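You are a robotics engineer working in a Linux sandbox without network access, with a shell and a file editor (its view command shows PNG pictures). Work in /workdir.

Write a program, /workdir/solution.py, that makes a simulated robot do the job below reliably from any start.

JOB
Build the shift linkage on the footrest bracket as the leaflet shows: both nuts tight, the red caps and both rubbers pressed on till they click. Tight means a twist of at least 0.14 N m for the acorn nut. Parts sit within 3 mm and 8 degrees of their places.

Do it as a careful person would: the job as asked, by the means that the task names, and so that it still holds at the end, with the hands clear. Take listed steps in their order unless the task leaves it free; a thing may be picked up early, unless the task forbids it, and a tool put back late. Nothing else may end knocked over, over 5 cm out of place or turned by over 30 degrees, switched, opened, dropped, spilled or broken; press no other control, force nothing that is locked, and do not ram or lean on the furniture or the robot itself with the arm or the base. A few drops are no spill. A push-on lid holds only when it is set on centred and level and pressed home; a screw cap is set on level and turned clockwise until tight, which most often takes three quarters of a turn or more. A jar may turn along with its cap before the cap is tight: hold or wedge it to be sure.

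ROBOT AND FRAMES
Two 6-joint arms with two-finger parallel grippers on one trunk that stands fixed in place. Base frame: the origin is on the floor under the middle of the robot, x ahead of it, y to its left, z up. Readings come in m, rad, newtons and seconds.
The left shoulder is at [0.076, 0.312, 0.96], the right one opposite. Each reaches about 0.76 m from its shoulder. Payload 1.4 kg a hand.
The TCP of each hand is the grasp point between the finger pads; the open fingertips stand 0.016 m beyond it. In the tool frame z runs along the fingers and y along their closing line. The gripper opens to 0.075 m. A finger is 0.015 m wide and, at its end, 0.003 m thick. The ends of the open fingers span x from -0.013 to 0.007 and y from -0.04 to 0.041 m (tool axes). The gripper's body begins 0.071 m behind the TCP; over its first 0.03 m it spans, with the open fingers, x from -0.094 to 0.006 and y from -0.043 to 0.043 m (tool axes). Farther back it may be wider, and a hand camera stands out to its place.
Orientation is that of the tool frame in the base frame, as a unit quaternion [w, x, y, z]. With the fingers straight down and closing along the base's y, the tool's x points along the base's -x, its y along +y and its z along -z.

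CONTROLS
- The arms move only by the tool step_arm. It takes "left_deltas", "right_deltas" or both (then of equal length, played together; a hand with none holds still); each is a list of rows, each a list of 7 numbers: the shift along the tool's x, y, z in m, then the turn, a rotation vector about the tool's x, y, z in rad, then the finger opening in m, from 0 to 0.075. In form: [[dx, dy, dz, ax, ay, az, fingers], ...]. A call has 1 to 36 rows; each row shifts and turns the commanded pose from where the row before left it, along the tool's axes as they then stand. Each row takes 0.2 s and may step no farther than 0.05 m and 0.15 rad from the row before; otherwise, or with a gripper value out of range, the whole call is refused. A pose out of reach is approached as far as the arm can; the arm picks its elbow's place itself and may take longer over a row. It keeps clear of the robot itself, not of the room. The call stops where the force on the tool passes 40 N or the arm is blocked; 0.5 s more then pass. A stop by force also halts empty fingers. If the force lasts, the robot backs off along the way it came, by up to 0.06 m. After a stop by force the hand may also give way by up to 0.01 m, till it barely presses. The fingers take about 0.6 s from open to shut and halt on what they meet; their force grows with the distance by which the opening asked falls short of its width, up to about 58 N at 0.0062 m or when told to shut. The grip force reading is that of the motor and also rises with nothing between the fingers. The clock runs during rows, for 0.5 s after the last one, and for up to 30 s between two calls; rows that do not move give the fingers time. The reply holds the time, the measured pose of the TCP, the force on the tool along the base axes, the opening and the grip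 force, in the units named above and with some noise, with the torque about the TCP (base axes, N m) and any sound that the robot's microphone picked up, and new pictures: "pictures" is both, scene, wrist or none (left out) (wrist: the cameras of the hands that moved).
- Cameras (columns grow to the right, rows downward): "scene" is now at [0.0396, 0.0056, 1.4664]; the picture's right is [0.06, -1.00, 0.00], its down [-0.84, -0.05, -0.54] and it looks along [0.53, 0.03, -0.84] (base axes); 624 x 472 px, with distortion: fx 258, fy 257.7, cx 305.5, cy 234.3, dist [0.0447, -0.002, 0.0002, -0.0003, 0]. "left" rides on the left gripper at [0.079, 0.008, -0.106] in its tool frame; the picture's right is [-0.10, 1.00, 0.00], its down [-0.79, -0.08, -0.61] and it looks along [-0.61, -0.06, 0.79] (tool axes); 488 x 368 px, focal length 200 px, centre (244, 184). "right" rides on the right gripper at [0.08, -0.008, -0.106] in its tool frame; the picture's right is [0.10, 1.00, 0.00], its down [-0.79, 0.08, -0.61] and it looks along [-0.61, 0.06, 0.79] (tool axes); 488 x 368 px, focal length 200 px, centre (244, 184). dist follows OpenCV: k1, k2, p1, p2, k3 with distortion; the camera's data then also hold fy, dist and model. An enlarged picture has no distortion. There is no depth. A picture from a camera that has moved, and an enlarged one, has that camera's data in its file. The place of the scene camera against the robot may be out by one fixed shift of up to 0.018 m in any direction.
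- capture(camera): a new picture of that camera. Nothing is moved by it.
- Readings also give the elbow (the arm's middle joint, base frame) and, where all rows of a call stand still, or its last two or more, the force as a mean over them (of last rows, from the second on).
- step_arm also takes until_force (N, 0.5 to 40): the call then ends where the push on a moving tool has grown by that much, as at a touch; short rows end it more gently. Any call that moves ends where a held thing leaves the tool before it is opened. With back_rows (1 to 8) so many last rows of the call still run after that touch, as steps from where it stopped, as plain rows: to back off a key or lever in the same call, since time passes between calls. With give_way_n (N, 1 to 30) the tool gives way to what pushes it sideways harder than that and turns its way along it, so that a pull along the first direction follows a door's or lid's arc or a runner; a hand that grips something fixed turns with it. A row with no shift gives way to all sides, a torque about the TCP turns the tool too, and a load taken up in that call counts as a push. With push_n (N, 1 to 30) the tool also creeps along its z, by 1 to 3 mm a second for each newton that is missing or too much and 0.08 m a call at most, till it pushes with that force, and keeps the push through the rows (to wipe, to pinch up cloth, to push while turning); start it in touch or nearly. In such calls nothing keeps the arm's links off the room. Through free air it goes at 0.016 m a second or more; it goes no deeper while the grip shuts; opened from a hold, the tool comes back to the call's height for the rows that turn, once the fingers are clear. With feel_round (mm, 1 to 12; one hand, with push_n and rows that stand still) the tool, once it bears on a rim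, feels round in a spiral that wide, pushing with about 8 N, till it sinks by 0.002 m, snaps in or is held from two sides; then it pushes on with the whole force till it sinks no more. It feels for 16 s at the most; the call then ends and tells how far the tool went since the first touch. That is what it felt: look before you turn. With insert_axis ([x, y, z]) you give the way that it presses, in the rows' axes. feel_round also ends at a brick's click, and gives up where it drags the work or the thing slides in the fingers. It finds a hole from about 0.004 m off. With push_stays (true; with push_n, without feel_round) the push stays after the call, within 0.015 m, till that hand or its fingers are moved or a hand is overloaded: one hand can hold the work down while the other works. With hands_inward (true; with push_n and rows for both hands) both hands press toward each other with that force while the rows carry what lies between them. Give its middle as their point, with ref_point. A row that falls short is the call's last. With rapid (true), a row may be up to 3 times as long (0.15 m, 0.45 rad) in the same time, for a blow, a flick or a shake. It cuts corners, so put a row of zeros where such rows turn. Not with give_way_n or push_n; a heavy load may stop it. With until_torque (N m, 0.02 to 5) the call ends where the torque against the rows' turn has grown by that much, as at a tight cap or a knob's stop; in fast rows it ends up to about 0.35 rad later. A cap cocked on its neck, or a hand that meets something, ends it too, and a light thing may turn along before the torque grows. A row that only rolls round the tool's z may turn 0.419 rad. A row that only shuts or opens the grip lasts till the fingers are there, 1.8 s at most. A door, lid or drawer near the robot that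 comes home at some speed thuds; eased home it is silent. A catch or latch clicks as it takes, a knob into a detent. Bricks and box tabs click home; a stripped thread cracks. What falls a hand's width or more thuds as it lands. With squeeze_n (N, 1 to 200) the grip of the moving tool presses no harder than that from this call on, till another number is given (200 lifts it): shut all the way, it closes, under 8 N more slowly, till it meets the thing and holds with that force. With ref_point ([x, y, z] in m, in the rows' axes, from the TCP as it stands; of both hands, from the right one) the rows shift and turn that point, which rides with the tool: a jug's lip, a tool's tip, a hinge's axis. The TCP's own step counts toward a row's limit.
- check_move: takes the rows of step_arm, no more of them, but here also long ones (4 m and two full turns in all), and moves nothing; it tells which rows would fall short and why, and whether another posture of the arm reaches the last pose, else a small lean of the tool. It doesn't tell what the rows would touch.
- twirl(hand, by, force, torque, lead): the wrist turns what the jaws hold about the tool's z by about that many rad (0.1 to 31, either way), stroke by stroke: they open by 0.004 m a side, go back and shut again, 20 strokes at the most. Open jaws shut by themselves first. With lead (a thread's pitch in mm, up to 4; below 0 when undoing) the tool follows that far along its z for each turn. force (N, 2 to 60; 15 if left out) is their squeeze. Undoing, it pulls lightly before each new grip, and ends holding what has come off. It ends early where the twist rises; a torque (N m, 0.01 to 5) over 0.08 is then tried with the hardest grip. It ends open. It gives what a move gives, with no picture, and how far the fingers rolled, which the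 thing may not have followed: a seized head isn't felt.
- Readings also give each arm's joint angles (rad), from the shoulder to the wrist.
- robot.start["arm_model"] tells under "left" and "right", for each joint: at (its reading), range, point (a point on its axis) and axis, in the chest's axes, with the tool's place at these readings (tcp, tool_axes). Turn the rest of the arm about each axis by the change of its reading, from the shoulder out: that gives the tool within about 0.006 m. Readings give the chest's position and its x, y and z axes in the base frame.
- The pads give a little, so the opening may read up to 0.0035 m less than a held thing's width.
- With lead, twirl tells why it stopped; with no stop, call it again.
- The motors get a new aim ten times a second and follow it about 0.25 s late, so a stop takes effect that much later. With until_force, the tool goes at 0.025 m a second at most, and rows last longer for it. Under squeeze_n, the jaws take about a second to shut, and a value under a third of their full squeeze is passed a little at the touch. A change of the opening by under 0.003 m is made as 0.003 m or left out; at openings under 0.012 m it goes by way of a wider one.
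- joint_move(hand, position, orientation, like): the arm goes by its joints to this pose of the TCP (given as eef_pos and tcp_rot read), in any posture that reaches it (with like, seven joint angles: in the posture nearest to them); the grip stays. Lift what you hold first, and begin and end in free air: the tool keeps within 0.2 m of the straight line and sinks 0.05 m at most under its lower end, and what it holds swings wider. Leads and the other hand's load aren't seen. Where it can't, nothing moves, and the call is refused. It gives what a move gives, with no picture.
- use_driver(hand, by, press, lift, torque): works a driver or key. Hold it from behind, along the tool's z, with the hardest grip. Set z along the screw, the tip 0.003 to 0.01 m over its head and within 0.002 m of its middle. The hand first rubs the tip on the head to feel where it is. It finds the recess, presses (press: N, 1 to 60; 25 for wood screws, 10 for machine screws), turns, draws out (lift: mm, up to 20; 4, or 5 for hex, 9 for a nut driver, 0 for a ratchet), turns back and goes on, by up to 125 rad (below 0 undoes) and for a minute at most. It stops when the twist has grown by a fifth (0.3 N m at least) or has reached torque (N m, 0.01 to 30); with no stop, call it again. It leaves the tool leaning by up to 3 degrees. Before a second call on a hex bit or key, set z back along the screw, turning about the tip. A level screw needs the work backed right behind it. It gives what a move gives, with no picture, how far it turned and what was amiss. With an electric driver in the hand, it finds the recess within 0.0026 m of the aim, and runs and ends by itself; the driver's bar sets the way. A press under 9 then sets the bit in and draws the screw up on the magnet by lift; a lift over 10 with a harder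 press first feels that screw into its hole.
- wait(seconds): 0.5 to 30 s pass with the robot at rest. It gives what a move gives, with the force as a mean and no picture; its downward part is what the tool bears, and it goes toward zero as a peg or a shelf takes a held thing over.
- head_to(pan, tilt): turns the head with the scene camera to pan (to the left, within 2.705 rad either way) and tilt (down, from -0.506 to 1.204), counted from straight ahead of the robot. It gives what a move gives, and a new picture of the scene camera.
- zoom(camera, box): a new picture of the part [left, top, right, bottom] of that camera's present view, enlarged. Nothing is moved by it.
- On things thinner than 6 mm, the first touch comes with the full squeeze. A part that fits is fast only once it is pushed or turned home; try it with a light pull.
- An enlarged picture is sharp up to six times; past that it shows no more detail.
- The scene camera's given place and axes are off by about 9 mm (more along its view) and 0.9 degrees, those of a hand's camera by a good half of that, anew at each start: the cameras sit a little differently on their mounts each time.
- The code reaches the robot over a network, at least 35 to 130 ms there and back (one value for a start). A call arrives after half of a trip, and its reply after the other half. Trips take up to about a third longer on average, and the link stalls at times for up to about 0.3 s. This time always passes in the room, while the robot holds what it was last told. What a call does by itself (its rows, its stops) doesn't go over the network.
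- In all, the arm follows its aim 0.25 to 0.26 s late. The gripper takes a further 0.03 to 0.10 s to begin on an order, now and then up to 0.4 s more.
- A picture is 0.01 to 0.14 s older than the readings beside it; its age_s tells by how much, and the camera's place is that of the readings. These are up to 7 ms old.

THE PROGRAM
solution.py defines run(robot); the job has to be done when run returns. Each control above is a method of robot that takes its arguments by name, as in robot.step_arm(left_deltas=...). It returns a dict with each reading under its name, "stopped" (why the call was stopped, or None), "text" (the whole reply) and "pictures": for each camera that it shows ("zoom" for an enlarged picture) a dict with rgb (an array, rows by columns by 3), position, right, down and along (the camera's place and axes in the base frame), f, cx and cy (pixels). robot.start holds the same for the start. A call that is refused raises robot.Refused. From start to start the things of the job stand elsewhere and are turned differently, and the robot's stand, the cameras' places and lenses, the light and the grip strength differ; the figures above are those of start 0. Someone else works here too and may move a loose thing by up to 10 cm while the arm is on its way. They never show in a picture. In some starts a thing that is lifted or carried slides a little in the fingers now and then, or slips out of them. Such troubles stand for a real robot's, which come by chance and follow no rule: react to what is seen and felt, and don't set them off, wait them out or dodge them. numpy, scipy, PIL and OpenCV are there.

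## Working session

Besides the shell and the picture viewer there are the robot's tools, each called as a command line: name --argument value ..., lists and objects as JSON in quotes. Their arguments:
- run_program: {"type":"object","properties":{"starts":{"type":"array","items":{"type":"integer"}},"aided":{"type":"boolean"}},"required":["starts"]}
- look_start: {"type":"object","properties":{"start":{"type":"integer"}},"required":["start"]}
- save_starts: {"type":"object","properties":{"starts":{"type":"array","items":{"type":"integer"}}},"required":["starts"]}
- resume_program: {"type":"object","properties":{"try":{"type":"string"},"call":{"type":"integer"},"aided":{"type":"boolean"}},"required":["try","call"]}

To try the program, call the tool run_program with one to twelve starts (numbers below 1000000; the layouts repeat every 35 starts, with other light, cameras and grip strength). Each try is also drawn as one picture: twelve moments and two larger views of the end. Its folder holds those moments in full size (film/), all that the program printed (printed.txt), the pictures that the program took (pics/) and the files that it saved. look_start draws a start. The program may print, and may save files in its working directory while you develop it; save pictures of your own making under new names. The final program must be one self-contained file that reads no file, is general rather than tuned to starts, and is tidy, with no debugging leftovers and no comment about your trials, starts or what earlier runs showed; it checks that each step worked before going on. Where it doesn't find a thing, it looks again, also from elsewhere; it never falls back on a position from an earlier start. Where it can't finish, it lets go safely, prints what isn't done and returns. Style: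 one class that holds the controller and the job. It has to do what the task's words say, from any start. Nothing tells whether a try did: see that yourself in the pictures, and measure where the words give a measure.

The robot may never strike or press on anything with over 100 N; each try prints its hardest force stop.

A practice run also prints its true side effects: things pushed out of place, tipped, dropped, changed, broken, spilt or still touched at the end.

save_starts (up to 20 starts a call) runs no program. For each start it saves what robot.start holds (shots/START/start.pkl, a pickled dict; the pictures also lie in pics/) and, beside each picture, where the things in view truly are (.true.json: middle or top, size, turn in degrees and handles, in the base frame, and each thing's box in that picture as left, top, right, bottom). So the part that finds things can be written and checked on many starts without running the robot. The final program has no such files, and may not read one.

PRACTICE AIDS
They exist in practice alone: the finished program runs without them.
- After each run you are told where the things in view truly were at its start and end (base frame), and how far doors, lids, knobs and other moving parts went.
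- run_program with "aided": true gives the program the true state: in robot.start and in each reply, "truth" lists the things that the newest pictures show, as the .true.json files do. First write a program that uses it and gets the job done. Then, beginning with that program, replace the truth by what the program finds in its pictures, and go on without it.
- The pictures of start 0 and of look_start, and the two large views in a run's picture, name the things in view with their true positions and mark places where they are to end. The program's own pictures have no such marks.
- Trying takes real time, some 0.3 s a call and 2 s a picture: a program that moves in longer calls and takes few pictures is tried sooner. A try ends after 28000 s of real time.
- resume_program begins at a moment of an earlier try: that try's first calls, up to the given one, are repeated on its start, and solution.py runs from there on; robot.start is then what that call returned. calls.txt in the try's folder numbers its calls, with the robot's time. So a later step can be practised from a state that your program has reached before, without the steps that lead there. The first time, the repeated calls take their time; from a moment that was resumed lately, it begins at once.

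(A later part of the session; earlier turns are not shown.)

```bash
cd /workdir && sed -n 341,660p src/i_ctrl.py; cat dev/hooks.py dev/build.py dev/r1.py dev/drop.py
```

```text
        held = arm.held = make_part(part.kind, pose(offset) @ inv(grip), part.way)
        held.grip, held.doubt, held.width, held.trust = held.pose, HELD_DOUBT, plan.width, part.trust
        arm.opening = self.width(arm)
        self.forget(part)
        self.update_maps()
        self.go_toward(arm, raised(true_pose(arm), 25))
        self.look(arm)

    def holder(self, arm, part, goal, free=False):
        """The tool pose that brings a part which rides with the tool to a goal."""
        return aligned(true_pose(arm) @ part.pose, goal, free) @ inv(part.pose)

    def height_over(self, arm, part, goal):
        return (true_pose(arm) @ part.pose)[2, 3] - goal[2, 3]

    def let_go(self, arm, rise):
        self.relax(arm)
        self.open_hand(arm, arm.held.width + 9)
        self.back_off(arm, rise)

    def set_down(self, arm, goal, way):
        part, free = arm.held, KINDS[arm.held.kind].symmetry == ROUND
        self.travel(arm, raised(goal, 30) @ inv(part.grip))
        self.look(arm)
        for height, tolerance in ((10, (3, 3, 0.015)), (0, (3, 0.8, 0.012))):
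            self.guide(arm, lambda: self.holder(arm, part, raised(goal, height), free), tolerance)
        self.loose.append(make_part(part.kind, goal, way))
        self.loose[-1].trust = part.trust
        self.let_go(arm, 45)
        self.update_maps()

    def line_up(self, arm, part, seat, height, free=False):
        self.guide(arm, lambda: self.holder(arm, part, raised(seat(), height), free), (1, 1.5, 0.01))

    def feed(self, arm, part, seat, bottom, free, stride, forces):
        """Lowers a part toward a height over its seat, in line with it; False if it is held up.

        Where it is held up, the push grows in steps of forces[0] to forces[1].
        """
        height, force = self.height_over(arm, part, seat()), 0
        while height > bottom and force < forces[1] and not self.clicks:
            drop, push = (0, forces[0]) if force > 2 else (np.clip(height - bottom + 1, 2, stride), 0)
            error = gap(true_pose(arm), self.holder(arm, part, raised(seat(), height), free)) * GAINS
            self.move(arm, nudged(raised(true_pose(arm), -drop), error), 3, push, part.pose[:3, 3])
            self.look(arm)
            before, height = height, self.height_over(arm, part, seat())
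            force = max(0, force + push + SPRING * (drop - before + height))
        return height <= bottom or self.clicks > 0

    def tap_on(self, arm, seat, height, enter, free):
        """Lines the held part up over a stud's top and lets it enter.

        Where it meets the top instead, it is lifted and aimed nearer to or farther from the camera.
        """
        part = arm.held
        for shift, force in TAPS:
            T = true_pose(arm)
            sight = apply(T, part.pose[:3, 3]) - apply(T, arm.mount[:3, 3])
            part.pose, part.doubt = pose(shift * unit(sight * [1, 1, 0]) @ T[:3, :3]) @ part.pose, None
            self.line_up(arm, part, seat, height + 3.5, free)
            if enter(force):
                return
            self.relax(arm)
            self.move(arm, self.holder(arm, part, raised(seat(), height + 6), free))
            part.doubt = HELD_DOUBT
            arm.doubt[24:, 24:] += np.diag(PLAY ** 2)
            self.look(arm)
        part.trust = -0.5
        raise RuntimeError(f"the {part.kind} does not go on")

    def swing(self, arm, axis, angle, **options):
        """Sets the fingers, then turns the tool about an upright axis through a point."""
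        angles = np.r_[0, np.linspace(0, angle, int(abs(angle) / 0.105) + 2)]
        spins = pose(axis) @ turn(EZ, angles) @ pose(-axis)
        return self.follow(arm, joints_for(arm, spins @ true_pose(arm)), **options)

    def twist(self, arm):
        """The wrist's torque against a clockwise turn."""
        return -self.reading(arm, "torque") @ self.read_pose(arm)[:3, 2]

    def catch_thread(self, arm, step, force):
        """Turns the nut by one stroke under a push; True if it then stands a light pull."""
        seat = self.seat(step)
        self.feed(arm, arm.held, lambda: seat, 0, True, 2.5, (1, force))
        if self.height_over(arm, arm.held, seat) > step.entry + 2.5:
            return False
        self.swing(arm, seat[:3, 3], -STROKE)
        self.relax(arm)
        before = self.height_over(arm, arm.held, seat)
        self.move(arm, true_pose(arm), push=-6, point=arm.held.pose[:3, 3])
        caught = self.height_over(arm, arm.held, seat) < before + 3
        if caught:
            self.relax(arm)
        else:
            arm.strain = np.zeros(6)
            self.swing(arm, seat[:3, 3], STROKE)
        return caught

    def tighten(self, arm, axis, idle):
        """Turns on by small steps; True once the nut has twice borne well over the twist that is asked for."""
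        firm = 0
        for _ in range(10):
            self.swing(arm, axis, -0.03, squeeze_n=45)
            self.stand(arm, 2)
            firm += self.twist(arm) - idle > 1.5 * TIGHT
            if firm == 2:
                return True
        return False

    def screw_down(self, arm, seat):
        """Turns the held nut, which has caught its thread, down stroke by stroke; True once it is tight.

        The fingertips stay just over the seat, and the nut sinks between the pads.
        """
        nut, axis, T = arm.held, seat[:3, 3], true_pose(arm)
        start = pose(axis + 4.5 * EZ) @ turn(EZ, STROKE) @ pose(R=T[:3, :3]) @ pose([7 * T[2, 0] - 0.5, 0, -16])
        arm.held, idle, on_flats, tight = None, [], True, False
        for count in range(60):
            arm.opening, arm.strain = nut.width + 11, np.zeros(6)
            self.swing(arm, axis, gap(true_pose(arm), start)[5])
            if count % 4 == 0 or not on_flats:
                self.look(arm)
            self.settle(arm, start, (1.8, 1.8, 0.03))
            arm.opening = 0
            stop = self.swing(arm, axis, -STROKE, until_torque=TIGHT, squeeze_n=20)
            on_flats = self.width(arm) > nut.width - 1.7
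            if on_flats and not stop:
                idle.append(self.twist(arm))
            elif on_flats and self.tighten(arm, axis, np.median(idle or [0.05])):
                tight = True
                break
        arm.held, arm.strain = nut, np.zeros(6)
        return tight

    def hook_on(self, arm, step, flip):
        """Lowers the rod aslant onto the lever's pin, draws the lever round by it and finds the other pin."""
        def pins():
            return [np.r_[apply(self.built[name].pose, [-CRANK, 0, 0])[:2], 42] for name in ("lever", "shift arm")]

        def seat(first, rise):
            return rod_pose(pins()[first], pins()[1 - first], rise) @ turn(EZ, flip + first * np.pi)

        rod = arm.held
        for aim, depth in ((lambda: seat(0, 11), 7), (lambda: seat(1, -11), 3.5)):
            self.tap_on(arm, aim, step.entry - 0.5,
                        lambda force: self.feed(arm, rod, aim, step.entry - depth, False, 2.5, (1, force + 2)), False)
        self.feed(arm, rod, lambda: seat(1, 0), 1, False, 4, (2, 10))
        rod.doubt, self.built["lever"].astray = HELD_DOUBT, LEVER_ASTRAY
        self.look(arm)
        eyes = apply(true_pose(arm) @ rod.pose @ turn(EZ, flip), [[0, 70, 0], [0, -70, 0]])
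        if np.linalg.norm((eyes - pins()) * [1, 1, 0.6], axis=1).max() > 4.5:
            raise RuntimeError("an eye of the rod has missed its pin")
        return seat(1, 0)

    def press_home(self, step):
        """Presses a part that stands on its stud with the shut fingertips until it clicks."""
        part = self.built[step.name]
        seat, length = self.seat(step), part.shape.points[:, 2].max()
        height = part.pose[2, 3] - seat[2, 3]
        self.update_maps(without=part)
        arm, T = plan_press(self.arms, self.maps, apply(seat, length * EZ), height + 20)
        self.update_maps()
        arm.opening = 0
        self.travel(arm, raised(T, height + 20))
        self.look(arm)
        under = Record(pose=inv(T) @ seat)
        self.line_up(arm, under, lambda: self.seat(step), height + 5, True)
        self.feed(arm, under, lambda: self.seat(step), -8, True, 5, (4, 36))
        part.fast = self.clicks > 0
        height = 0 if part.fast else self.height_over(arm, under, self.seat(step))
        part.pose = raised(aligned(part.pose, self.seat(step), True), max(height, 0))
        if height < -4.5:
            del self.built[step.name]
        self.update_maps()
        self.relax(arm)
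        self.go_toward(arm, raised(true_pose(arm), 30))
        if not part.fast:
            raise RuntimeError("it has not clicked")
        self.look(arm)

    def seat(self, step):
        return (self.built[step.on].pose if step.on else EYE) @ step.seat

    def slide_on(self, arm, step, seat, free):
        """Lets the held part enter its stud, then the close fit lower down, and pushes it toward its seat."""
        def enter(force):
            forces = (1, force) if height == step.entry else (3, force + 8)
            return self.feed(arm, part, seat, height - depth, free, 2.5, forces)

        part, depth = arm.held, 8 if KINDS[step.kind].soft else 3
        for height in sorted({step.entry, step.snug}, reverse=True):
            self.tap_on(arm, seat, height, enter, free)
        self.feed(arm, part, seat, step.short + 1, free, 7, (3, 12 if step.kind in PUSH_FITS else 32))
        if step.kind not in PUSH_FITS and self.height_over(arm, part, seat()) > step.short + 5:
            raise RuntimeError(f"the {part.kind} sticks on its way down")

    def place(self, step, plan):
        arm, part, free = plan.arm, plan.arm.held, step.turns == ROUND
        flip = heading(inv(self.seat(step)) @ plan.goal)
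        flip -= wrap(flip, 2 * np.pi / step.turns)

        def seat():
            return self.seat(step) @ turn(EZ, flip)

        self.travel(arm, raised(plan.place, step.rise))
        if step.kind == "rod" or step.on == "lever":
            self.built["lever"].astray = LEVER_ASTRAY
        if step.kind == "cap":
            self.built[step.on].doubt = SWIVEL_DOUBT
        self.look(arm)
        self.clicks, fast = 0, True
        if step.kind == "rod":
            self.leave(arm, step, self.hook_on(arm, step, flip), fast)
            return
        if step.kind == "nut":
            self.tap_on(arm, seat, step.entry, lambda force: self.catch_thread(arm, step, force), free)
            fast = self.screw_down(arm, seat())
        else:
            self.slide_on(arm, step, seat, free)
            fast = step.kind not in PUSH_FITS or self.clicks > 0
        self.leave(arm, step, aligned(true_pose(arm) @ part.pose, seat(), free), fast)

    def leave(self, arm, step, seat, fast):
        """Lets go of a part that is on its stud, and looks whether it has stayed there."""
        height = 0 if fast else max(0, self.height_over(arm, arm.held, seat))
        part = self.built[step.name] = make_part(step.kind, raised(seat, height))
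        part.fast = fast
        self.update_maps()
        self.let_go(arm, 40)
        if step.name == "pivot nut":
            lever = self.built["lever"]
            lever.pose, lever.doubt = STEPS[1].seat @ turn(EZ, heading(lever.pose)), SWIVEL_DOUBT
        part.doubt = LOOSE_LEVER_DOUBT if step.kind == "lever" else None
        part.astray = spread((0.3, 0.3, 0.7 if fast else 3), (0.03, 0.03, 0.05))
        self.look(arm)
        if step.kind != "lever":
            part.pose = raised(aligned(part.pose, seat, True), 0 if fast else max(0, part.pose[2, 3] - seat[2, 3]))
        if part.score < 0.2 and step.kind not in PUSH_FITS:
            del self.built[step.name]
            raise RuntimeError("it is not on its stud")
        self.update_maps()

    def transfer(self, step):
        """Takes a loose part to its seat, or to a place from where a new grip gets it there."""
        parts, seat = self.find(step.kind), self.seat(step)
        if not parts:
            raise RuntimeError(f"no {step.kind} is in sight")
        part = min(parts, key=lambda part: (self.misses(part.pose), np.linalg.norm(part.pose[:2, 3] - seat[:2, 3])))
        self.update_maps(without=part)
        plan = plan_step(self.arms, self.maps, part, step, seat)
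        arm = plan.arm
        try:
            self.pick(part, plan)
            if plan.way is None:
                self.place(step, plan)
            else:
                self.set_down(arm, plan.goal, plan.way)
        except RuntimeError as trouble:
            if not arm.held:
                raise
            print(f"{step.name}: {trouble}")
            shun(part.way, inv(arm.held.grip))
            self.set_down(arm, plan.pick @ arm.held.grip, part.way)

    def done(self, step):
        return step.name in self.built and self.built[step.name].fast

    def carry_out(self, step):
        for _ in range(TRIES):
            try:
                self.clear_hands()
                if step.name not in self.built:
                    self.transfer(step)
                elif step.kind in PUSH_FITS:
                    self.press_home(step)
            except RuntimeError as trouble:
                print(f"{step.name}: {trouble}")
            if self.done(step):
                return
        raise RuntimeError(f"the {step.name} is given up")

    def clear_hands(self):
        """Lowers what a hand still holds till it bears on something, lets go and parks both arms."""
        for arm in self.arms:
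            if arm.held:
                lowest = apply(true_pose(arm) @ arm.held.pose, arm.held.shape.points)[:, 2].min()
                self.go_toward(arm, raised(true_pose(arm), -max(lowest, 1)), until_force=12)
                self.let_go(arm, 40)
            self.park(arm)

    def prepare(self):
        self.find_station()
        self.survey()
        for arm in self.arms:
            self.calibrate(arm)

    def build(self):
        self.prepare()
        for step in STEPS:
            self.carry_out(step)

    def work(self):
        for stage in (self.build, self.clear_hands):
            try:
                stage()
            except RuntimeError as trouble:
                print(trouble)
        missing = [step.name for step in STEPS if not self.done(step)]
        print("Not done: " + ", ".join(missing) if missing else "The shift linkage is built.")


def run(robot):
    Fitter(robot).work()
import pickle,json,time,traceback,base64,zlib,copy as _copy
np.set_printoptions(suppress=True,precision=2,linewidth=220)
U=np.array([1,1,1,DEG,DEG,DEG])
def fmt(v):return '['+' '.join(f'{x:.1f}' for x in np.ravel(v))+']'
LAST=[];_match=match
def match(views,carrier,doubt,mount,targets,screens=(),*a,**k):
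    r=_match(views,carrier,doubt,mount,targets,screens,*a,**k)
    if targets[0].shape is STATION:LAST[:]=views,targets,r[0],screens
    return r
class Dev(Fitter):
    n=0;tag='';S=None
    def __init__(s,robot,state=None):
        s.looks=[];s.lines=[];s.things={};s.checks={};s.heads=[]
        if state is None:Fitter.__init__(s,robot)
        else:
            s.__dict__.update(pickle.loads(zlib.decompress(base64.b64decode(state))));s.robot=robot;s.clicks=0
            for p in [*s.loose,*s.built.values(),*[a.held for a in s.arms if a.held]]:
                p.shape=KINDS[p.kind].shape;p.astray=None;p.trust=getattr(p,'trust',0.);p.doubt=getattr(p,'doubt',{'lever':LOOSE_LEVER_DOUBT,'arm':SWIVEL_DOUBT}.get(p.kind))
                if p.way is not None:p.way=min(KINDS[p.kind].rests,key=lambda w:abs(w.pose-p.way.pose).sum())
            s.take_in(robot.start);s.update_maps()
    def note(s,*a):s.lines.append(f'{s.n:4d} '+' '.join(map(str,a)))
    def say(s,*a):s.note(*a);print(s.n,*a)
    def checkpoint(s,name):
        d={k:v for k,v in s.__dict__.items() if k not in('robot','looks','lines','checks','maps','seen','heads','call','truth','survey')}
        d['readings']={k:v for k,v in s.readings.items() if k not in('pictures','text','arm_model','truth')}
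        big=[s.clutter,s.things,*[x for K in KINDS.values() for x in(K.shape,*K.rests)],*[a.chain for a in s.arms]]
        s.checks[str(name)]=(s.n,_copy.deepcopy(d,{id(b):b for b in big}))
        if isinstance(name,str):s.note('CHECKPOINT',name)
    def call(s,name,**kw):
        s.n+=1;r=Fitter.call(s,name,**kw)
        if name not in('zoom','capture'):
            h=kw.get('hand') or('left' if 'left_deltas' in kw else 'right');rows=np.array(kw.get(h+'_deltas',[[0]*7]));a=s.arms[h=='right']
            extra=[l for l in r['text'].split('\n') if not l.startswith(('time_s','left_','right_','chest','head pan','left joints','right joints','truth'))]
            s.note(name[:4],h[0],len(rows),'cmd',fmt(true_pose(a)[:3,:3]@rows[:,:3].sum(0)*1000),'at',fmt(true_pose(a)[:3,3]),'F',fmt(s.reading(a,'ft_force')),'T',s.reading(a,'torque'),'w',f"{s.reading(a,'width')*1000:.1f}/{s.reading(a,'grip_force'):.0f}",{k:v for k,v in kw.items() if 'deltas' not in k} or '',str(r['stopped'] or '')[:200],' '.join(extra)[:300])
        if r.get('truth'):
            s.truth=r['truth']
        return r
    def head_views(s):
        s.things={};call=s.call
        def spy(name,**kw):
            r=call(name,**kw)
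            for t in r.get('truth') or []:s.things[t['name'],round(t['centre'][0],3),round(t['centre'][1],3)]=t
            return r
        s.call=spy
        try:V=Fitter.head_views(s)
        finally:del s.call
        if s.S is None and s.things:s.S=station_of({'truth':list(s.things.values())})
        s.heads.append(dict(n=s.n,views=[pack(v) for v in V],head=s.head,S=s.S,things=list(s.things.values()),built={k:(p.kind,p.pose) for k,p in s.built.items()}))
        return V
    def look(s,arm,part=None,close=True):
        T0=true_pose(arm);sc=Fitter.look(s,arm,part,close);V,tg,T,scr=LAST
        names=['station']+[p.kind for p in [*s.built.values(),*filter(None,[arm.held,part])]]
        s.looks.append(dict(n=s.n,hand=arm.hand,views=[pack(v) for v in V],T=T,mount=arm.mount,width=1000*s.reading(arm,'width'),targets=[(k,t.pose,t.riding,t.score) for k,t in zip(names,tg)],loose=bool(part)))
        o=f'    look sc {sc:.2f}/{tg[0].count} d {fmt(gap(T0,T)/U)} aim {aim_depth(arm):.1f}'
        if s.built:o+=' built '+' '.join(f'{p.score:.2f}' for p in s.built.values())
        if 'lever' in s.built:o+=f" lv {heading(s.built['lever'].pose)/DEG:.1f}"
        if part:o+=f' {part.kind} {part.score:.2f} at {fmt(part.pose[:3,3])} {heading(part.pose)/DEG:.1f}'
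        if arm.held:P=true_pose(arm)@arm.held.pose;o+=f' held {arm.held.score:.2f} slid {fmt(gap(arm.held.grip,arm.held.pose)/U)} at {fmt(P[:3,3])} tilt {fmt(P[:2,2]/DEG)} yaw {heading(P)/DEG:.1f}'
        s.note(o+s.truly(arm));s.checkpoint(s.n);return sc
    def truly(s,arm):
        if not arm.held or s.S is None:return ''
        P=(true_pose(arm)@arm.held.pose)[:3,3];c=[t for t in getattr(s,'truth',[]) if NAMES.get(t['name'])==arm.held.kind]
        if not c:return ''
        t=min(c,key=lambda t:np.linalg.norm(np.array(t['centre'])*1000-s.S-P))
        return f" TRUE {fmt(np.array(t['centre'])*1000-s.S)} t{t['tilt']} y{t['yaw']+90}"
    def pick(s,part,plan):
        s.note('PICK',part.kind,plan.arm.hand,'cost',round(plan.cost,2),'relay' if plan.way else 'direct','from',fmt(part.pose[:3,3]),'z',fmt(plan.pick[:3,2]*10),'x',fmt(plan.pick[:3,0]*10),'place z',fmt(plan.place[:3,2]*10),'x',fmt(plan.place[:3,0]*10),'open',plan.opening)
        return Fitter.pick(s,part,plan)
    def place(s,step,plan):
        s.note('PLACE',step.name);Fitter.place(s,step,plan);b=s.built[step.name];s.note('BUILT',step.name,f'{b.score:.2f}',fmt(gap(s.seat(step),b.pose)/U),b.fast)
    def press_home(s,step):
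        s.checkpoint('press '+step.name);s.note('PRESS',step.name);Fitter.press_home(s,step)
    def tap_on(s,arm,seat,height,enter,free):
        def spy(force):
            r=enter(force);s.note('TAP',force,r);return r
        return Fitter.tap_on(s,arm,seat,height,spy,free)
    def carry_out(s,step):
        if step.name in s.built and s.built[step.name].fast:return
        s.checkpoint(step.name);s.note('STEP',step.name,f'cpu {time.process_time():.0f} sim {s.readings["time_s"]:.0f}');Fitter.carry_out(s,step);s.finish()
    def prepare(s):
        if s.head is None:Fitter.prepare(s)
    def survey(s):
        s.checkpoint(f'survey{s.n}');Fitter.survey(s);o=[]
        T=truth_parts(list(s.things.values()),s.S) if s.things else []
        for p in s.loose:
            m=p.shape.points.mean(0);e=min([np.linalg.norm(apply(t.pose,m)-apply(p.pose,m)) for t in T if t.kind==p.kind],default=0)
            o.append(f'{p.kind[:3]} {p.merit:.2f}'+(f' t{p.trust:.2f}' if p.way.lying else '')+(f'({e:.0f}mm)' if e>3 else ''))
        s.note('SURVEY',*o)
        if s.things:s.note('TRUTH',*[f"{NAMES[t['name']][:3]}{fmt(np.array(t['centre'])*1000-s.S)}t{t['tilt']:.0f}" for t in s.things.values() if t['name'] in NAMES and (abs(t['centre'][0]*1000-s.S[0])<75 and abs(t['centre'][1]*1000-s.S[1])<140 or t['tilt']>3 and 'rubber' not in t['name'])])
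    def finish(s):
        open('log.txt','w').write('\n'.join(s.lines)+'\n');pickle.dump(s.looks,open('looks.pkl','wb'));pickle.dump(s.checks,open('checks.pkl','wb'));pickle.dump(s.heads,open('heads.pkl','wb'))
def pack(v):return dict(jpg=cv2.imencode('.jpg',v.rgb,[cv2.IMWRITE_JPEG_QUALITY,96,cv2.IMWRITE_JPEG_SAMPLING_FACTOR,cv2.IMWRITE_JPEG_SAMPLING_FACTOR_444])[1],f=v.f,centre=v.centre)
def station_of(r):
    for t in r['truth']:
        if t['name']=='washer rest':return np.array(t['centre'])*1000-[-75,255,7]
import sys,glob,pickle,base64,zlib
s=''.join(open(f).read() for f in sorted(glob.glob('/workdir/src/*.py')))
if len(sys.argv)>1:
    s+='\n\n'+open('/workdir/dev/hooks.py').read()+open('/workdir/dev/truth.py').read()
    st=None
    if len(sys.argv)>3:
        n,b=pickle.load(open(glob.glob(f'/workdir/runs/{sys.argv[2]}*/checks.pkl')[0],'rb'))[sys.argv[3]];b=b if isinstance(b,bytes) else pickle.dumps(b);st=base64.b64encode(zlib.compress(b)).decode();print('call',n)
    s+=f'STATE={st!r}\n'+open(f'/workdir/dev/{sys.argv[1]}.py').read()
    if 'def run(' not in open(f'/workdir/dev/{sys.argv[1]}.py').read():s+=open('/workdir/dev/x0.py').read()
open('/workdir/solution.py','w').write(s)
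_print=print
def run(robot):
    global print
    d=Dev(robot,STATE);t0=time.time()
    def print(*a):d.note('SAID',*a);_print(d.n,*a)
    try:d.work()
    except Exception:print(traceback.format_exc()[-600:])
    finally:d.checkpoint('end');d.finish();_print(f'{time.time()-t0:.0f}s real {time.process_time():.0f}s cpu')
def run(robot):
    d=Dev(robot,STATE);t0=time.time()
    try:
        d.prepare();d.checkpoint('ready');rng=np.random.default_rng(int(d.S[1])+1000);todo=list(d.loose);d.survey=lambda:None
        for part in todo:
            if 'rubber' in part.kind:continue
            K=KINDS[part.kind]
            try:
                d.clear_hands();d.update_maps(without=part);plan=None
                if part.kind in PERCHES:
                    goal=pose([rng.uniform(7,12),rng.uniform(-5,5),25])@part.pose@turn(EZ,.12)
                    plan=transfers(d.arms,d.maps,K,part.way,part.pose[None],goal[None],1,20).get((0,0))
                else:
                    spots=free_places(d.maps,KINDS['arm'],KINDS['arm'].rests[0])[:,:3,3];spots=np.unique(spots.round(),axis=0)
                    spots=spots[(abs(spots[:,1])>150)&(spots[:,1]*part.pose[1,3]>0)];spots=spots[np.argsort(np.linalg.norm(spots-part.pose[:3,3],axis=1))[:3]]
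                    for tilt,h in ((rng.choice([80,115]),45),(80,45),(70,40),(60,30)):
                        R=turn(EX,tilt*DEG)@(turns(1) if K.symmetry>2 else turn(EZ,np.array([0,25,-25,155,180,205])*DEG));R=raised(R,h-apply(R,K.shape.points)[...,2].min(-1))
                        goals=(pose(spots)[:,None,None]@turns(12)[:,None]@R).reshape(-1,4,4)
                        P=transfers(d.arms,d.maps,K,part.way,part.pose[None],goals,K.symmetry,20)
                        if P:plan=min(P.values(),key=lambda p:p.cost);break
                if plan is None:d.say('no plan',part.kind);continue
                plan.way=None;d.pick(part,plan);d.travel(plan.arm,plan.place);d.open_hand(plan.arm,70);d.back_off(plan.arm,40)
                d.loose.append(make_part(part.kind,plan.goal,part.way));d.say('dropped',part.kind,fmt(plan.goal[:3,3]),round(np.arccos(plan.goal[2,2])/DEG))
            except RuntimeError as e:d.say(part.kind,e)
        d.clear_hands();del d.survey;d.loose=[];d.head_views();d.checkpoint('dropped')
        d.say(*[f"{NAMES[t['name']][:3]}{fmt(np.array(t['centre'])*1000-d.S)}t{t['tilt']:.0f}" for t in d.things.values() if t['name'] in NAMES])
    except Exception:print(traceback.format_exc()[-600:])
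    finally:d.finish();print(f'{time.time()-t0:.0f}s real {time.process_time():.0f}s cpu')
```

```bash
cd /workdir && cp -r src tmp/src_045 && ls runs | tail -12 && cat dev/st.py && cat dev/truth.py && cat tmp/t3.py && for s in 14 6 13; do echo == $s; awk '/STEP pivot nut/,/STEP shaft nut/' runs/045*start$s/log.txt | grep -E "until_torque" | awk '{for(i=1;i<=NF;i++) if($i=="at"){printf "%s ", $(i+3)}} END{print ""}' | tr -d ']'; awk '/STEP pivot nut/,/STEP shaft nut/' runs/045*start$s/log.txt | grep -oE "lv [-0-9.]+" | awk '{printf "%s ",$2} END{print ""}'; done
```

```text
043_start7
044_start12
045_start12
045_start13
045_start14
045_start15
045_start4
045_start6
045_start8
045_start9
old0
old1
# st.py RUN : per step: calls, taps, held-part bias near the seat (est - true; along-sight, across, z)
exec(open('/workdir/dev/common.py').read());src('c_parts');import re
def arr(s):return np.array(s.split(),float)
for d in sorted(glob.glob(f'/workdir/runs/{sys.argv[1]}*/log.txt')):
    print(d.split('/')[-2]);rows=[];cur=None
    for l in open(d):
        n=int(l.split()[0]) if l.split()[0].isdigit() else 0
        if m:=re.search(r'PICK (.*?) (left|right) cost (\S+) (\w+) from \[(.*?)\].*place z \[(.*?)\] x \[(.*?)\]',l):
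            cur=dict(kind=m[1],hand=m[2][0],n=n,how=m[4],src=arr(m[5]),z=arr(m[6])/10,x=arr(m[7])/10,e=[],taps=0,said='',end=n,place=0);rows.append(cur)
        if not cur:continue
        if 'PLACE' in l:cur['place']=n
        if 'TAP' in l:cur['taps']+=1
        if 'SAID' in l and not cur['said'] and 'built' not in l:cur['said']=l.split('SAID')[1].strip()[:50]
        if 'BUILT' in l or 'SAID' in l and cur['end']==cur['n']:cur['end']=n
        if m:=re.search(r'held \S+ slid \[(.*?)\] at \[(.*?)\] tilt \[(.*?)\] yaw (\S+) TRUE \[(.*?)\]',l):
            P=arr(m[2]);K=KINDS[cur['kind']].shape.points;t=arr(m[3])*DEG;T=pose(P,rot([-t[1],t[0],0])@rot([0,0,float(m[4])*DEG]))
            if cur['place'] and abs(P[1])<130 and P[2]<112:cur['e'].append(apply(T,(K.max(0)+K.min(0))/2)-arr(m[5]))
    for r in rows:
        o=''
        if r['e']:
            e=np.mean(r['e'][:6],0);s=unit((106*r['z']-79.5*r['x'])*[1,1,0]);o=f"far {e@s:4.1f} side {np.cross(s,e)[2]:4.1f} z {e[2]:4.1f}"
        print(f" {r['n']:4d} {r['kind'][:6]:6s} {r['hand']} {r['how'][0]} from {r['src'][0]:4.0f},{r['src'][1]:4.0f} pick {r['place']-r['n'] if r['place'] else 0:3d} place {r['end']-r['place'] if r['place'] else 0:3d} taps {r['taps']} {o} {r['said']}")
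import json
NAMES={'shift lever':'lever','large foot peg rubber':'peg rubber','shift arm':'arm','small toe rubber':'toe rubber','pivot bushing':'bushing','rod retaining cap':'cap','acorn nut':'nut','thrust washer':'washer','shift rod':'rod'}
def truth_parts(things,S):
    out=[]
    for t in things:
        if t['name'] not in NAMES:continue
        kind=NAMES[t['name']];K=KINDS[kind];mid=(K.shape.points.max(0)+K.shape.points.min(0))/2
        if 'rubber' in kind and t['tilt']>45: way=K.rests[0];R=turn(EZ,(t['yaw']-90)*DEG)@way.pose
        else: way=K.rests[-1] if 'rubber' in kind else K.rests[0];R=turn(EZ,(t['yaw']+90)*DEG)@way.pose
        R[:3,3]=np.array(t['centre'])*1000-S-R[:3,:3]@mid
        if kind=='rod':R[2,3]=16
        elif kind=='washer':R[2,3]=14
        else:R[2,3]=way.pose[2,3]+ground_level(*(np.array(t['centre'])*1000-S)[:2])
        out.append(make_part(kind,R,way))
    return out
def from_truth(s,plan,views):
    out=[]
    for p in truth_parts(list(s.things.values()),s.S):
        if abs(p.pose[0,3])>75 or abs(p.pose[1,3])>140:out.append(p)
    return out
def grab(d,step):
    for k in range(3):
        d.survey();seat=d.seat(step)
        part=min([p for p in d.loose if p.kind==step.kind],key=lambda p:np.linalg.norm(p.pose[:2,3]-seat[:2,3]))
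        d.update_maps(without=part);plan=plan_step(d.arms,d.maps,part,step,seat)
        try:d.pick(part,plan)
        except RuntimeError as e:d.say(e);continue
        if plan.way is None:return plan,plan.arm,seat
        d.set_down(plan)
def tr(d,*names):return [(t['name'][-6:],fmt(np.array(t['centre'])*1000-d.S),t['tilt'],t['yaw']+90) for t in d.truth if any(n in t['name'] for n in names) and abs(t['centre'][0]*1000-d.S[0])<85 and abs(t['centre'][1]*1000-d.S[1])<130]
exec(open('/workdir/dev/common.py').read());src('c_parts','e_find','f_arm','g_plan','h_steps','i_ctrl')
def fitter(run,key):
    st=pickle.load(open(f'/workdir/runs/{run}/checks.pkl','rb'))[str(key)][1];F=Fitter.__new__(Fitter);F.__dict__.update(st)
    for p in [*F.loose,*F.built.values(),*[a.held for a in F.arms if a.held]]:
        p.shape=KINDS[p.kind].shape
        if p.way is not None:p.way=min(KINDS[p.kind].rests,key=lambda w:abs(w.pose-p.way.pose).sum())
    F.update_maps();return F
== 14
65.3 64.2 64.9 65.2 64.3 65.0 65.4 65.3 64.9 63.6 64.3 65.0 65.4 64.4 63.5 64.3 63.6 64.5 63.4 63.0 64.6 64.6 64.6 63.0 64.5 64.6 65.6 65.0 64.4 63.5 64.9 64.4 63.7 63.6 63.1 
0.4 0.6 1.2 0.7 0.8 -0.1 0.2 0.2 0.3 0.7 0.9 1.3 1.4 1.4 1.2 0.9 0.8 0.7 0.8 0.8 1.0 0.9 1.0 0.8 0.9 0.9 0.5 0.6 0.4 -1.6 
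== 6
63.8 66.4 63.8 63.7 67.2 64.7 64.3 63.7 65.4 63.2 63.0 63.8 66.1 63.6 64.2 63.3 64.0 67.4 64.4 64.7 64.4 65.0 64.2 64.2 64.7 63.8 65.3 64.6 65.1 64.4 65.4 66.7 63.7 68.1 65.7 65.5 
-0.7 0.1 0.7 1.8 1.6 1.4 3.6 2.5 1.1 1.0 1.1 0.7 1.0 1.1 1.1 1.1 1.0 1.0 1.0 1.0 1.0 1.0 1.0 1.0 1.0 1.0 
== 13
64.3 68.6 64.5 64.6 65.8 66.1 67.1 67.6 65.5 64.4 64.3 63.2 63.4 65.1 64.9 66.9 63.5 63.3 65.5 63.7 63.9 64.2 65.5 68.2 63.2 63.9 67.5 66.9 65.7 66.6 63.3 67.9 64.2 65.2 71.5 64.6 
2.0 1.8 2.8 1.5 1.5 0.9 0.9 0.9 0.9 0.9 0.9 0.9 0.9 0.9 0.9 0.9 1.1 1.2 2.0 2.8 2.0 2.3 2.4 2.5 2.5 2.2 4.9 5.9 8.9 9.9 9.9 9.9 9.9 9.9 9.8 
```

```bash
cd /workdir && for s in 4 8; do echo == $s; awk '/PLACE rod/,/SAID/' runs/045*start$s/log.txt | grep -E "look|TAP|SAID" | head -32 | sed -E 's/built [0-9. ]+//; s/look sc//; s/ d \[[^]]*\]//' | cut -c1-190 | tail -16; done
```

```text
== 4
 950      0.71/883 aim 23.6 lv 0.5 held 0.52 slid [-0.1 0.6 -0.8 -0.2 -0.2 -0.5] at [-49.6 -29.4 53.9] tilt [-0.2 4.6] yaw 0.4 TRUE [-50.0 -30.0 56.0] t5 y0.0
 950 TAP 4 False
 954      0.71/894 aim -0.9 lv 0.5 held 0.55 slid [-0.2 0.4 -1.3 -0.1 0.2 -0.2] at [-50.3 -29.5 54.4] tilt [-0.1 4.0] yaw 0.2 TRUE [-50.0 -30.0 56.0] t4 y0.0
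 959      0.68/914 aim -2.6 lv -0.3 held 0.52 slid [-0.2 0.4 -1.3 -0.1 0.2 -0.2] at [-51.4 -29.5 55.1] tilt [0.1 4.1] yaw -0.3 TRUE [-51.0 -30.0 57.0] t4 y-1.0
 965      0.70/916 aim -3.3 lv -0.3 held 0.53 slid [-0.2 0.4 -1.3 -0.1 0.2 -0.2] at [-51.2 -29.5 56.2] tilt [0.2 4.2] yaw -0.2 TRUE [-51.0 -30.0 58.0] t5 y-1.0
 969      0.72/916 aim -3.3 lv -0.3 held 0.54 slid [-0.2 0.4 -1.3 -0.1 0.2 -0.2] at [-51.0 -29.6 56.2] tilt [0.5 4.0] yaw -0.1 TRUE [-50.0 -30.0 58.0] t4 y-1.0
 972      0.74/879 aim -0.7 lv -0.2 held 0.54 slid [-0.2 0.4 -1.3 -0.1 0.2 -0.2] at [-50.4 -29.5 56.3] tilt [0.4 4.2] yaw 0.2 TRUE [-50.0 -30.0 58.0] t5 y0.0
 975      0.70/906 aim 0.6 lv -0.2 held 0.51 slid [-0.2 0.4 -1.3 -0.1 0.2 -0.2] at [-50.4 -29.4 54.8] tilt [0.2 4.4] yaw 0.2 TRUE [-50.0 -30.0 57.0] t5 y0.0
 978      0.66/932 aim 1.7 lv -0.0 held 0.52 slid [-0.2 0.4 -1.3 -0.1 0.2 -0.2] at [-50.3 -29.4 53.7] tilt [0.2 4.5] yaw 0.2 TRUE [-50.0 -30.0 56.0] t5 y0.0
 981      0.66/920 aim 5.8 lv 0.7 held 0.51 slid [-0.2 0.4 -1.3 -0.1 0.2 -0.2] at [-50.1 -29.6 53.3] tilt [-0.0 4.7] yaw 0.4 TRUE [-49.0 -30.0 55.0] t5 y0.0
 984      0.66/930 aim 10.2 lv 0.8 held 0.51 slid [-0.2 0.4 -1.3 -0.1 0.2 -0.2] at [-50.1 -29.7 53.0] tilt [-0.2 4.9] yaw 0.4 TRUE [-49.0 -30.0 55.0] t5 y0.0
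 987      0.64/930 aim 14.9 lv 0.3 held 0.50 slid [-0.2 0.4 -1.3 -0.1 0.2 -0.2] at [-50.0 -29.7 52.9] tilt [-0.2 4.9] yaw 0.5 TRUE [-49.0 -30.0 55.0] t5 y0.0
 990      0.65/940 aim 18.9 lv 0.6 held 0.49 slid [-0.2 0.4 -1.3 -0.1 0.2 -0.2] at [-50.1 -29.8 52.5] tilt [-0.1 4.9] yaw 0.4 TRUE [-50.0 -30.0 55.0] t5 y0.0
 993      0.64/926 aim 22.2 lv 1.2 held 0.49 slid [-0.2 0.4 -1.3 -0.1 0.2 -0.2] at [-50.1 -30.6 51.2] tilt [0.0 5.1] yaw 0.2 TRUE [-50.0 -31.0 53.0] t5 y0.0
 996      0.64/903 aim 19.8 lv 1.5 held 0.64 slid [-3.8 0.7 1.5 -0.3 -5.3 -0.6] at [-48.8 -35.0 42.5] tilt [0.4 9.3] yaw -3.2 TRUE [-50.0 -31.0 48.0] t3 y0.0
 996 TAP 7 True
== 8
1080      0.83/892 aim 6.1 lv -0.1 held 0.64 slid [0.1 0.5 0.4 0.1 0.3 -0.5] at [-49.7 -29.7 52.6] tilt [-0.2 4.6] yaw 0.3 TRUE [-50.0 -31.0 55.0] t5 y0.0
1083      0.82/885 aim 10.5 lv -0.1 held 0.63 slid [0.1 0.5 0.4 0.1 0.3 -0.5] at [-49.6 -29.8 52.5] tilt [-0.2 4.6] yaw 0.4 TRUE [-50.0 -31.0 55.0] t5 y0.0
1086      0.80/898 aim 14.8 lv 0.0 held 0.61 slid [0.1 0.5 0.4 0.1 0.3 -0.5] at [-49.7 -29.9 52.3] tilt [-0.1 4.6] yaw 0.3 TRUE [-50.0 -31.0 55.0] t5 y0.0
1089      0.78/928 aim 18.9 lv 0.1 held 0.61 slid [0.1 0.5 0.4 0.1 0.3 -0.5] at [-49.7 -30.1 51.9] tilt [-0.0 4.6] yaw 0.3 TRUE [-50.0 -31.0 55.0] t5 y0.0
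1092      0.77/947 aim 22.9 lv 0.3 held 0.57 slid [0.1 0.5 0.4 0.1 0.3 -0.5] at [-49.7 -30.2 51.6] tilt [-0.0 4.7] yaw 0.4 TRUE [-50.0 -31.0 54.0] t5 y0.0
1092 TAP 4 False
1096      0.78/950 aim -4.2 lv 0.3 held 0.59 slid [-0.0 0.4 0.7 0.0 -0.1 -0.4] at [-49.8 -30.6 51.2] tilt [-0.1 5.0] yaw 0.1 TRUE [-50.0 -31.0 54.0] t5 y0.0
1099      0.85/846 aim -3.2 lv 0.5 held 0.60 slid [-0.0 0.4 0.7 0.0 -0.1 -0.4] at [-50.2 -30.4 56.8] tilt [-0.1 5.1] yaw 0.1 TRUE [-50.0 -31.0 60.0] t5 y0.0
1102      0.85/854 aim -3.0 lv 0.4 held 0.62 slid [-0.0 0.4 0.7 0.0 -0.1 -0.4] at [-50.6 -30.4 56.7] tilt [-0.0 4.8] yaw -0.3 TRUE [-51.0 -31.0 60.0] t4 y-1.0
1105      0.87/858 aim -0.3 lv 0.3 held 0.59 slid [-0.0 0.4 0.7 0.0 -0.1 -0.4] at [-50.6 -30.6 57.0] tilt [-0.0 4.7] yaw -0.3 TRUE [-51.0 -31.0 60.0] t4 y-1.0
1108      0.83/921 aim -0.2 lv 0.4 held 0.64 slid [-0.0 0.4 0.7 0.0 -0.1 -0.4] at [-50.8 -30.3 54.4] tilt [0.2 4.5] yaw -0.4 TRUE [-51.0 -31.0 57.0] t4 y-1.0
1111      0.82/908 aim 1.2 lv 0.4 held 0.63 slid [-0.0 0.4 0.7 0.0 -0.1 -0.4] at [-50.4 -30.6 53.5] tilt [0.2 4.5] yaw -0.4 TRUE [-50.0 -31.0 56.0] t4 y-1.0
1114      0.78/930 aim 5.6 lv 0.4 held 0.62 slid [-0.0 0.4 0.7 0.0 -0.1 -0.4] at [-50.2 -30.6 52.8] tilt [0.2 4.5] yaw -0.2 TRUE [-50.0 -31.0 56.0] t4 y0.0
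1117      0.81/952 aim 8.9 lv 0.1 held 0.60 slid [-0.0 0.4 0.7 0.0 -0.1 -0.4] at [-50.0 -31.0 51.8] tilt [0.1 4.6] yaw 0.1 TRUE [-50.0 -31.0 55.0] t4 y0.0
1120      0.78/947 aim 12.1 lv 0.4 held 0.59 slid [-0.0 0.4 0.7 0.0 -0.1 -0.4] at [-49.9 -30.6 50.7] tilt [0.1 4.7] yaw 0.0 TRUE [-50.0 -31.0 54.0] t4 y0.0
1123      0.78/943 aim 16.1 lv 0.4 held 0.60 slid [-0.0 0.4 0.7 0.0 -0.1 -0.4] at [-49.9 -30.7 50.3] tilt [0.1 4.8] yaw 0.1 TRUE [-50.0 -31.0 53.0] t4 y0.0
```

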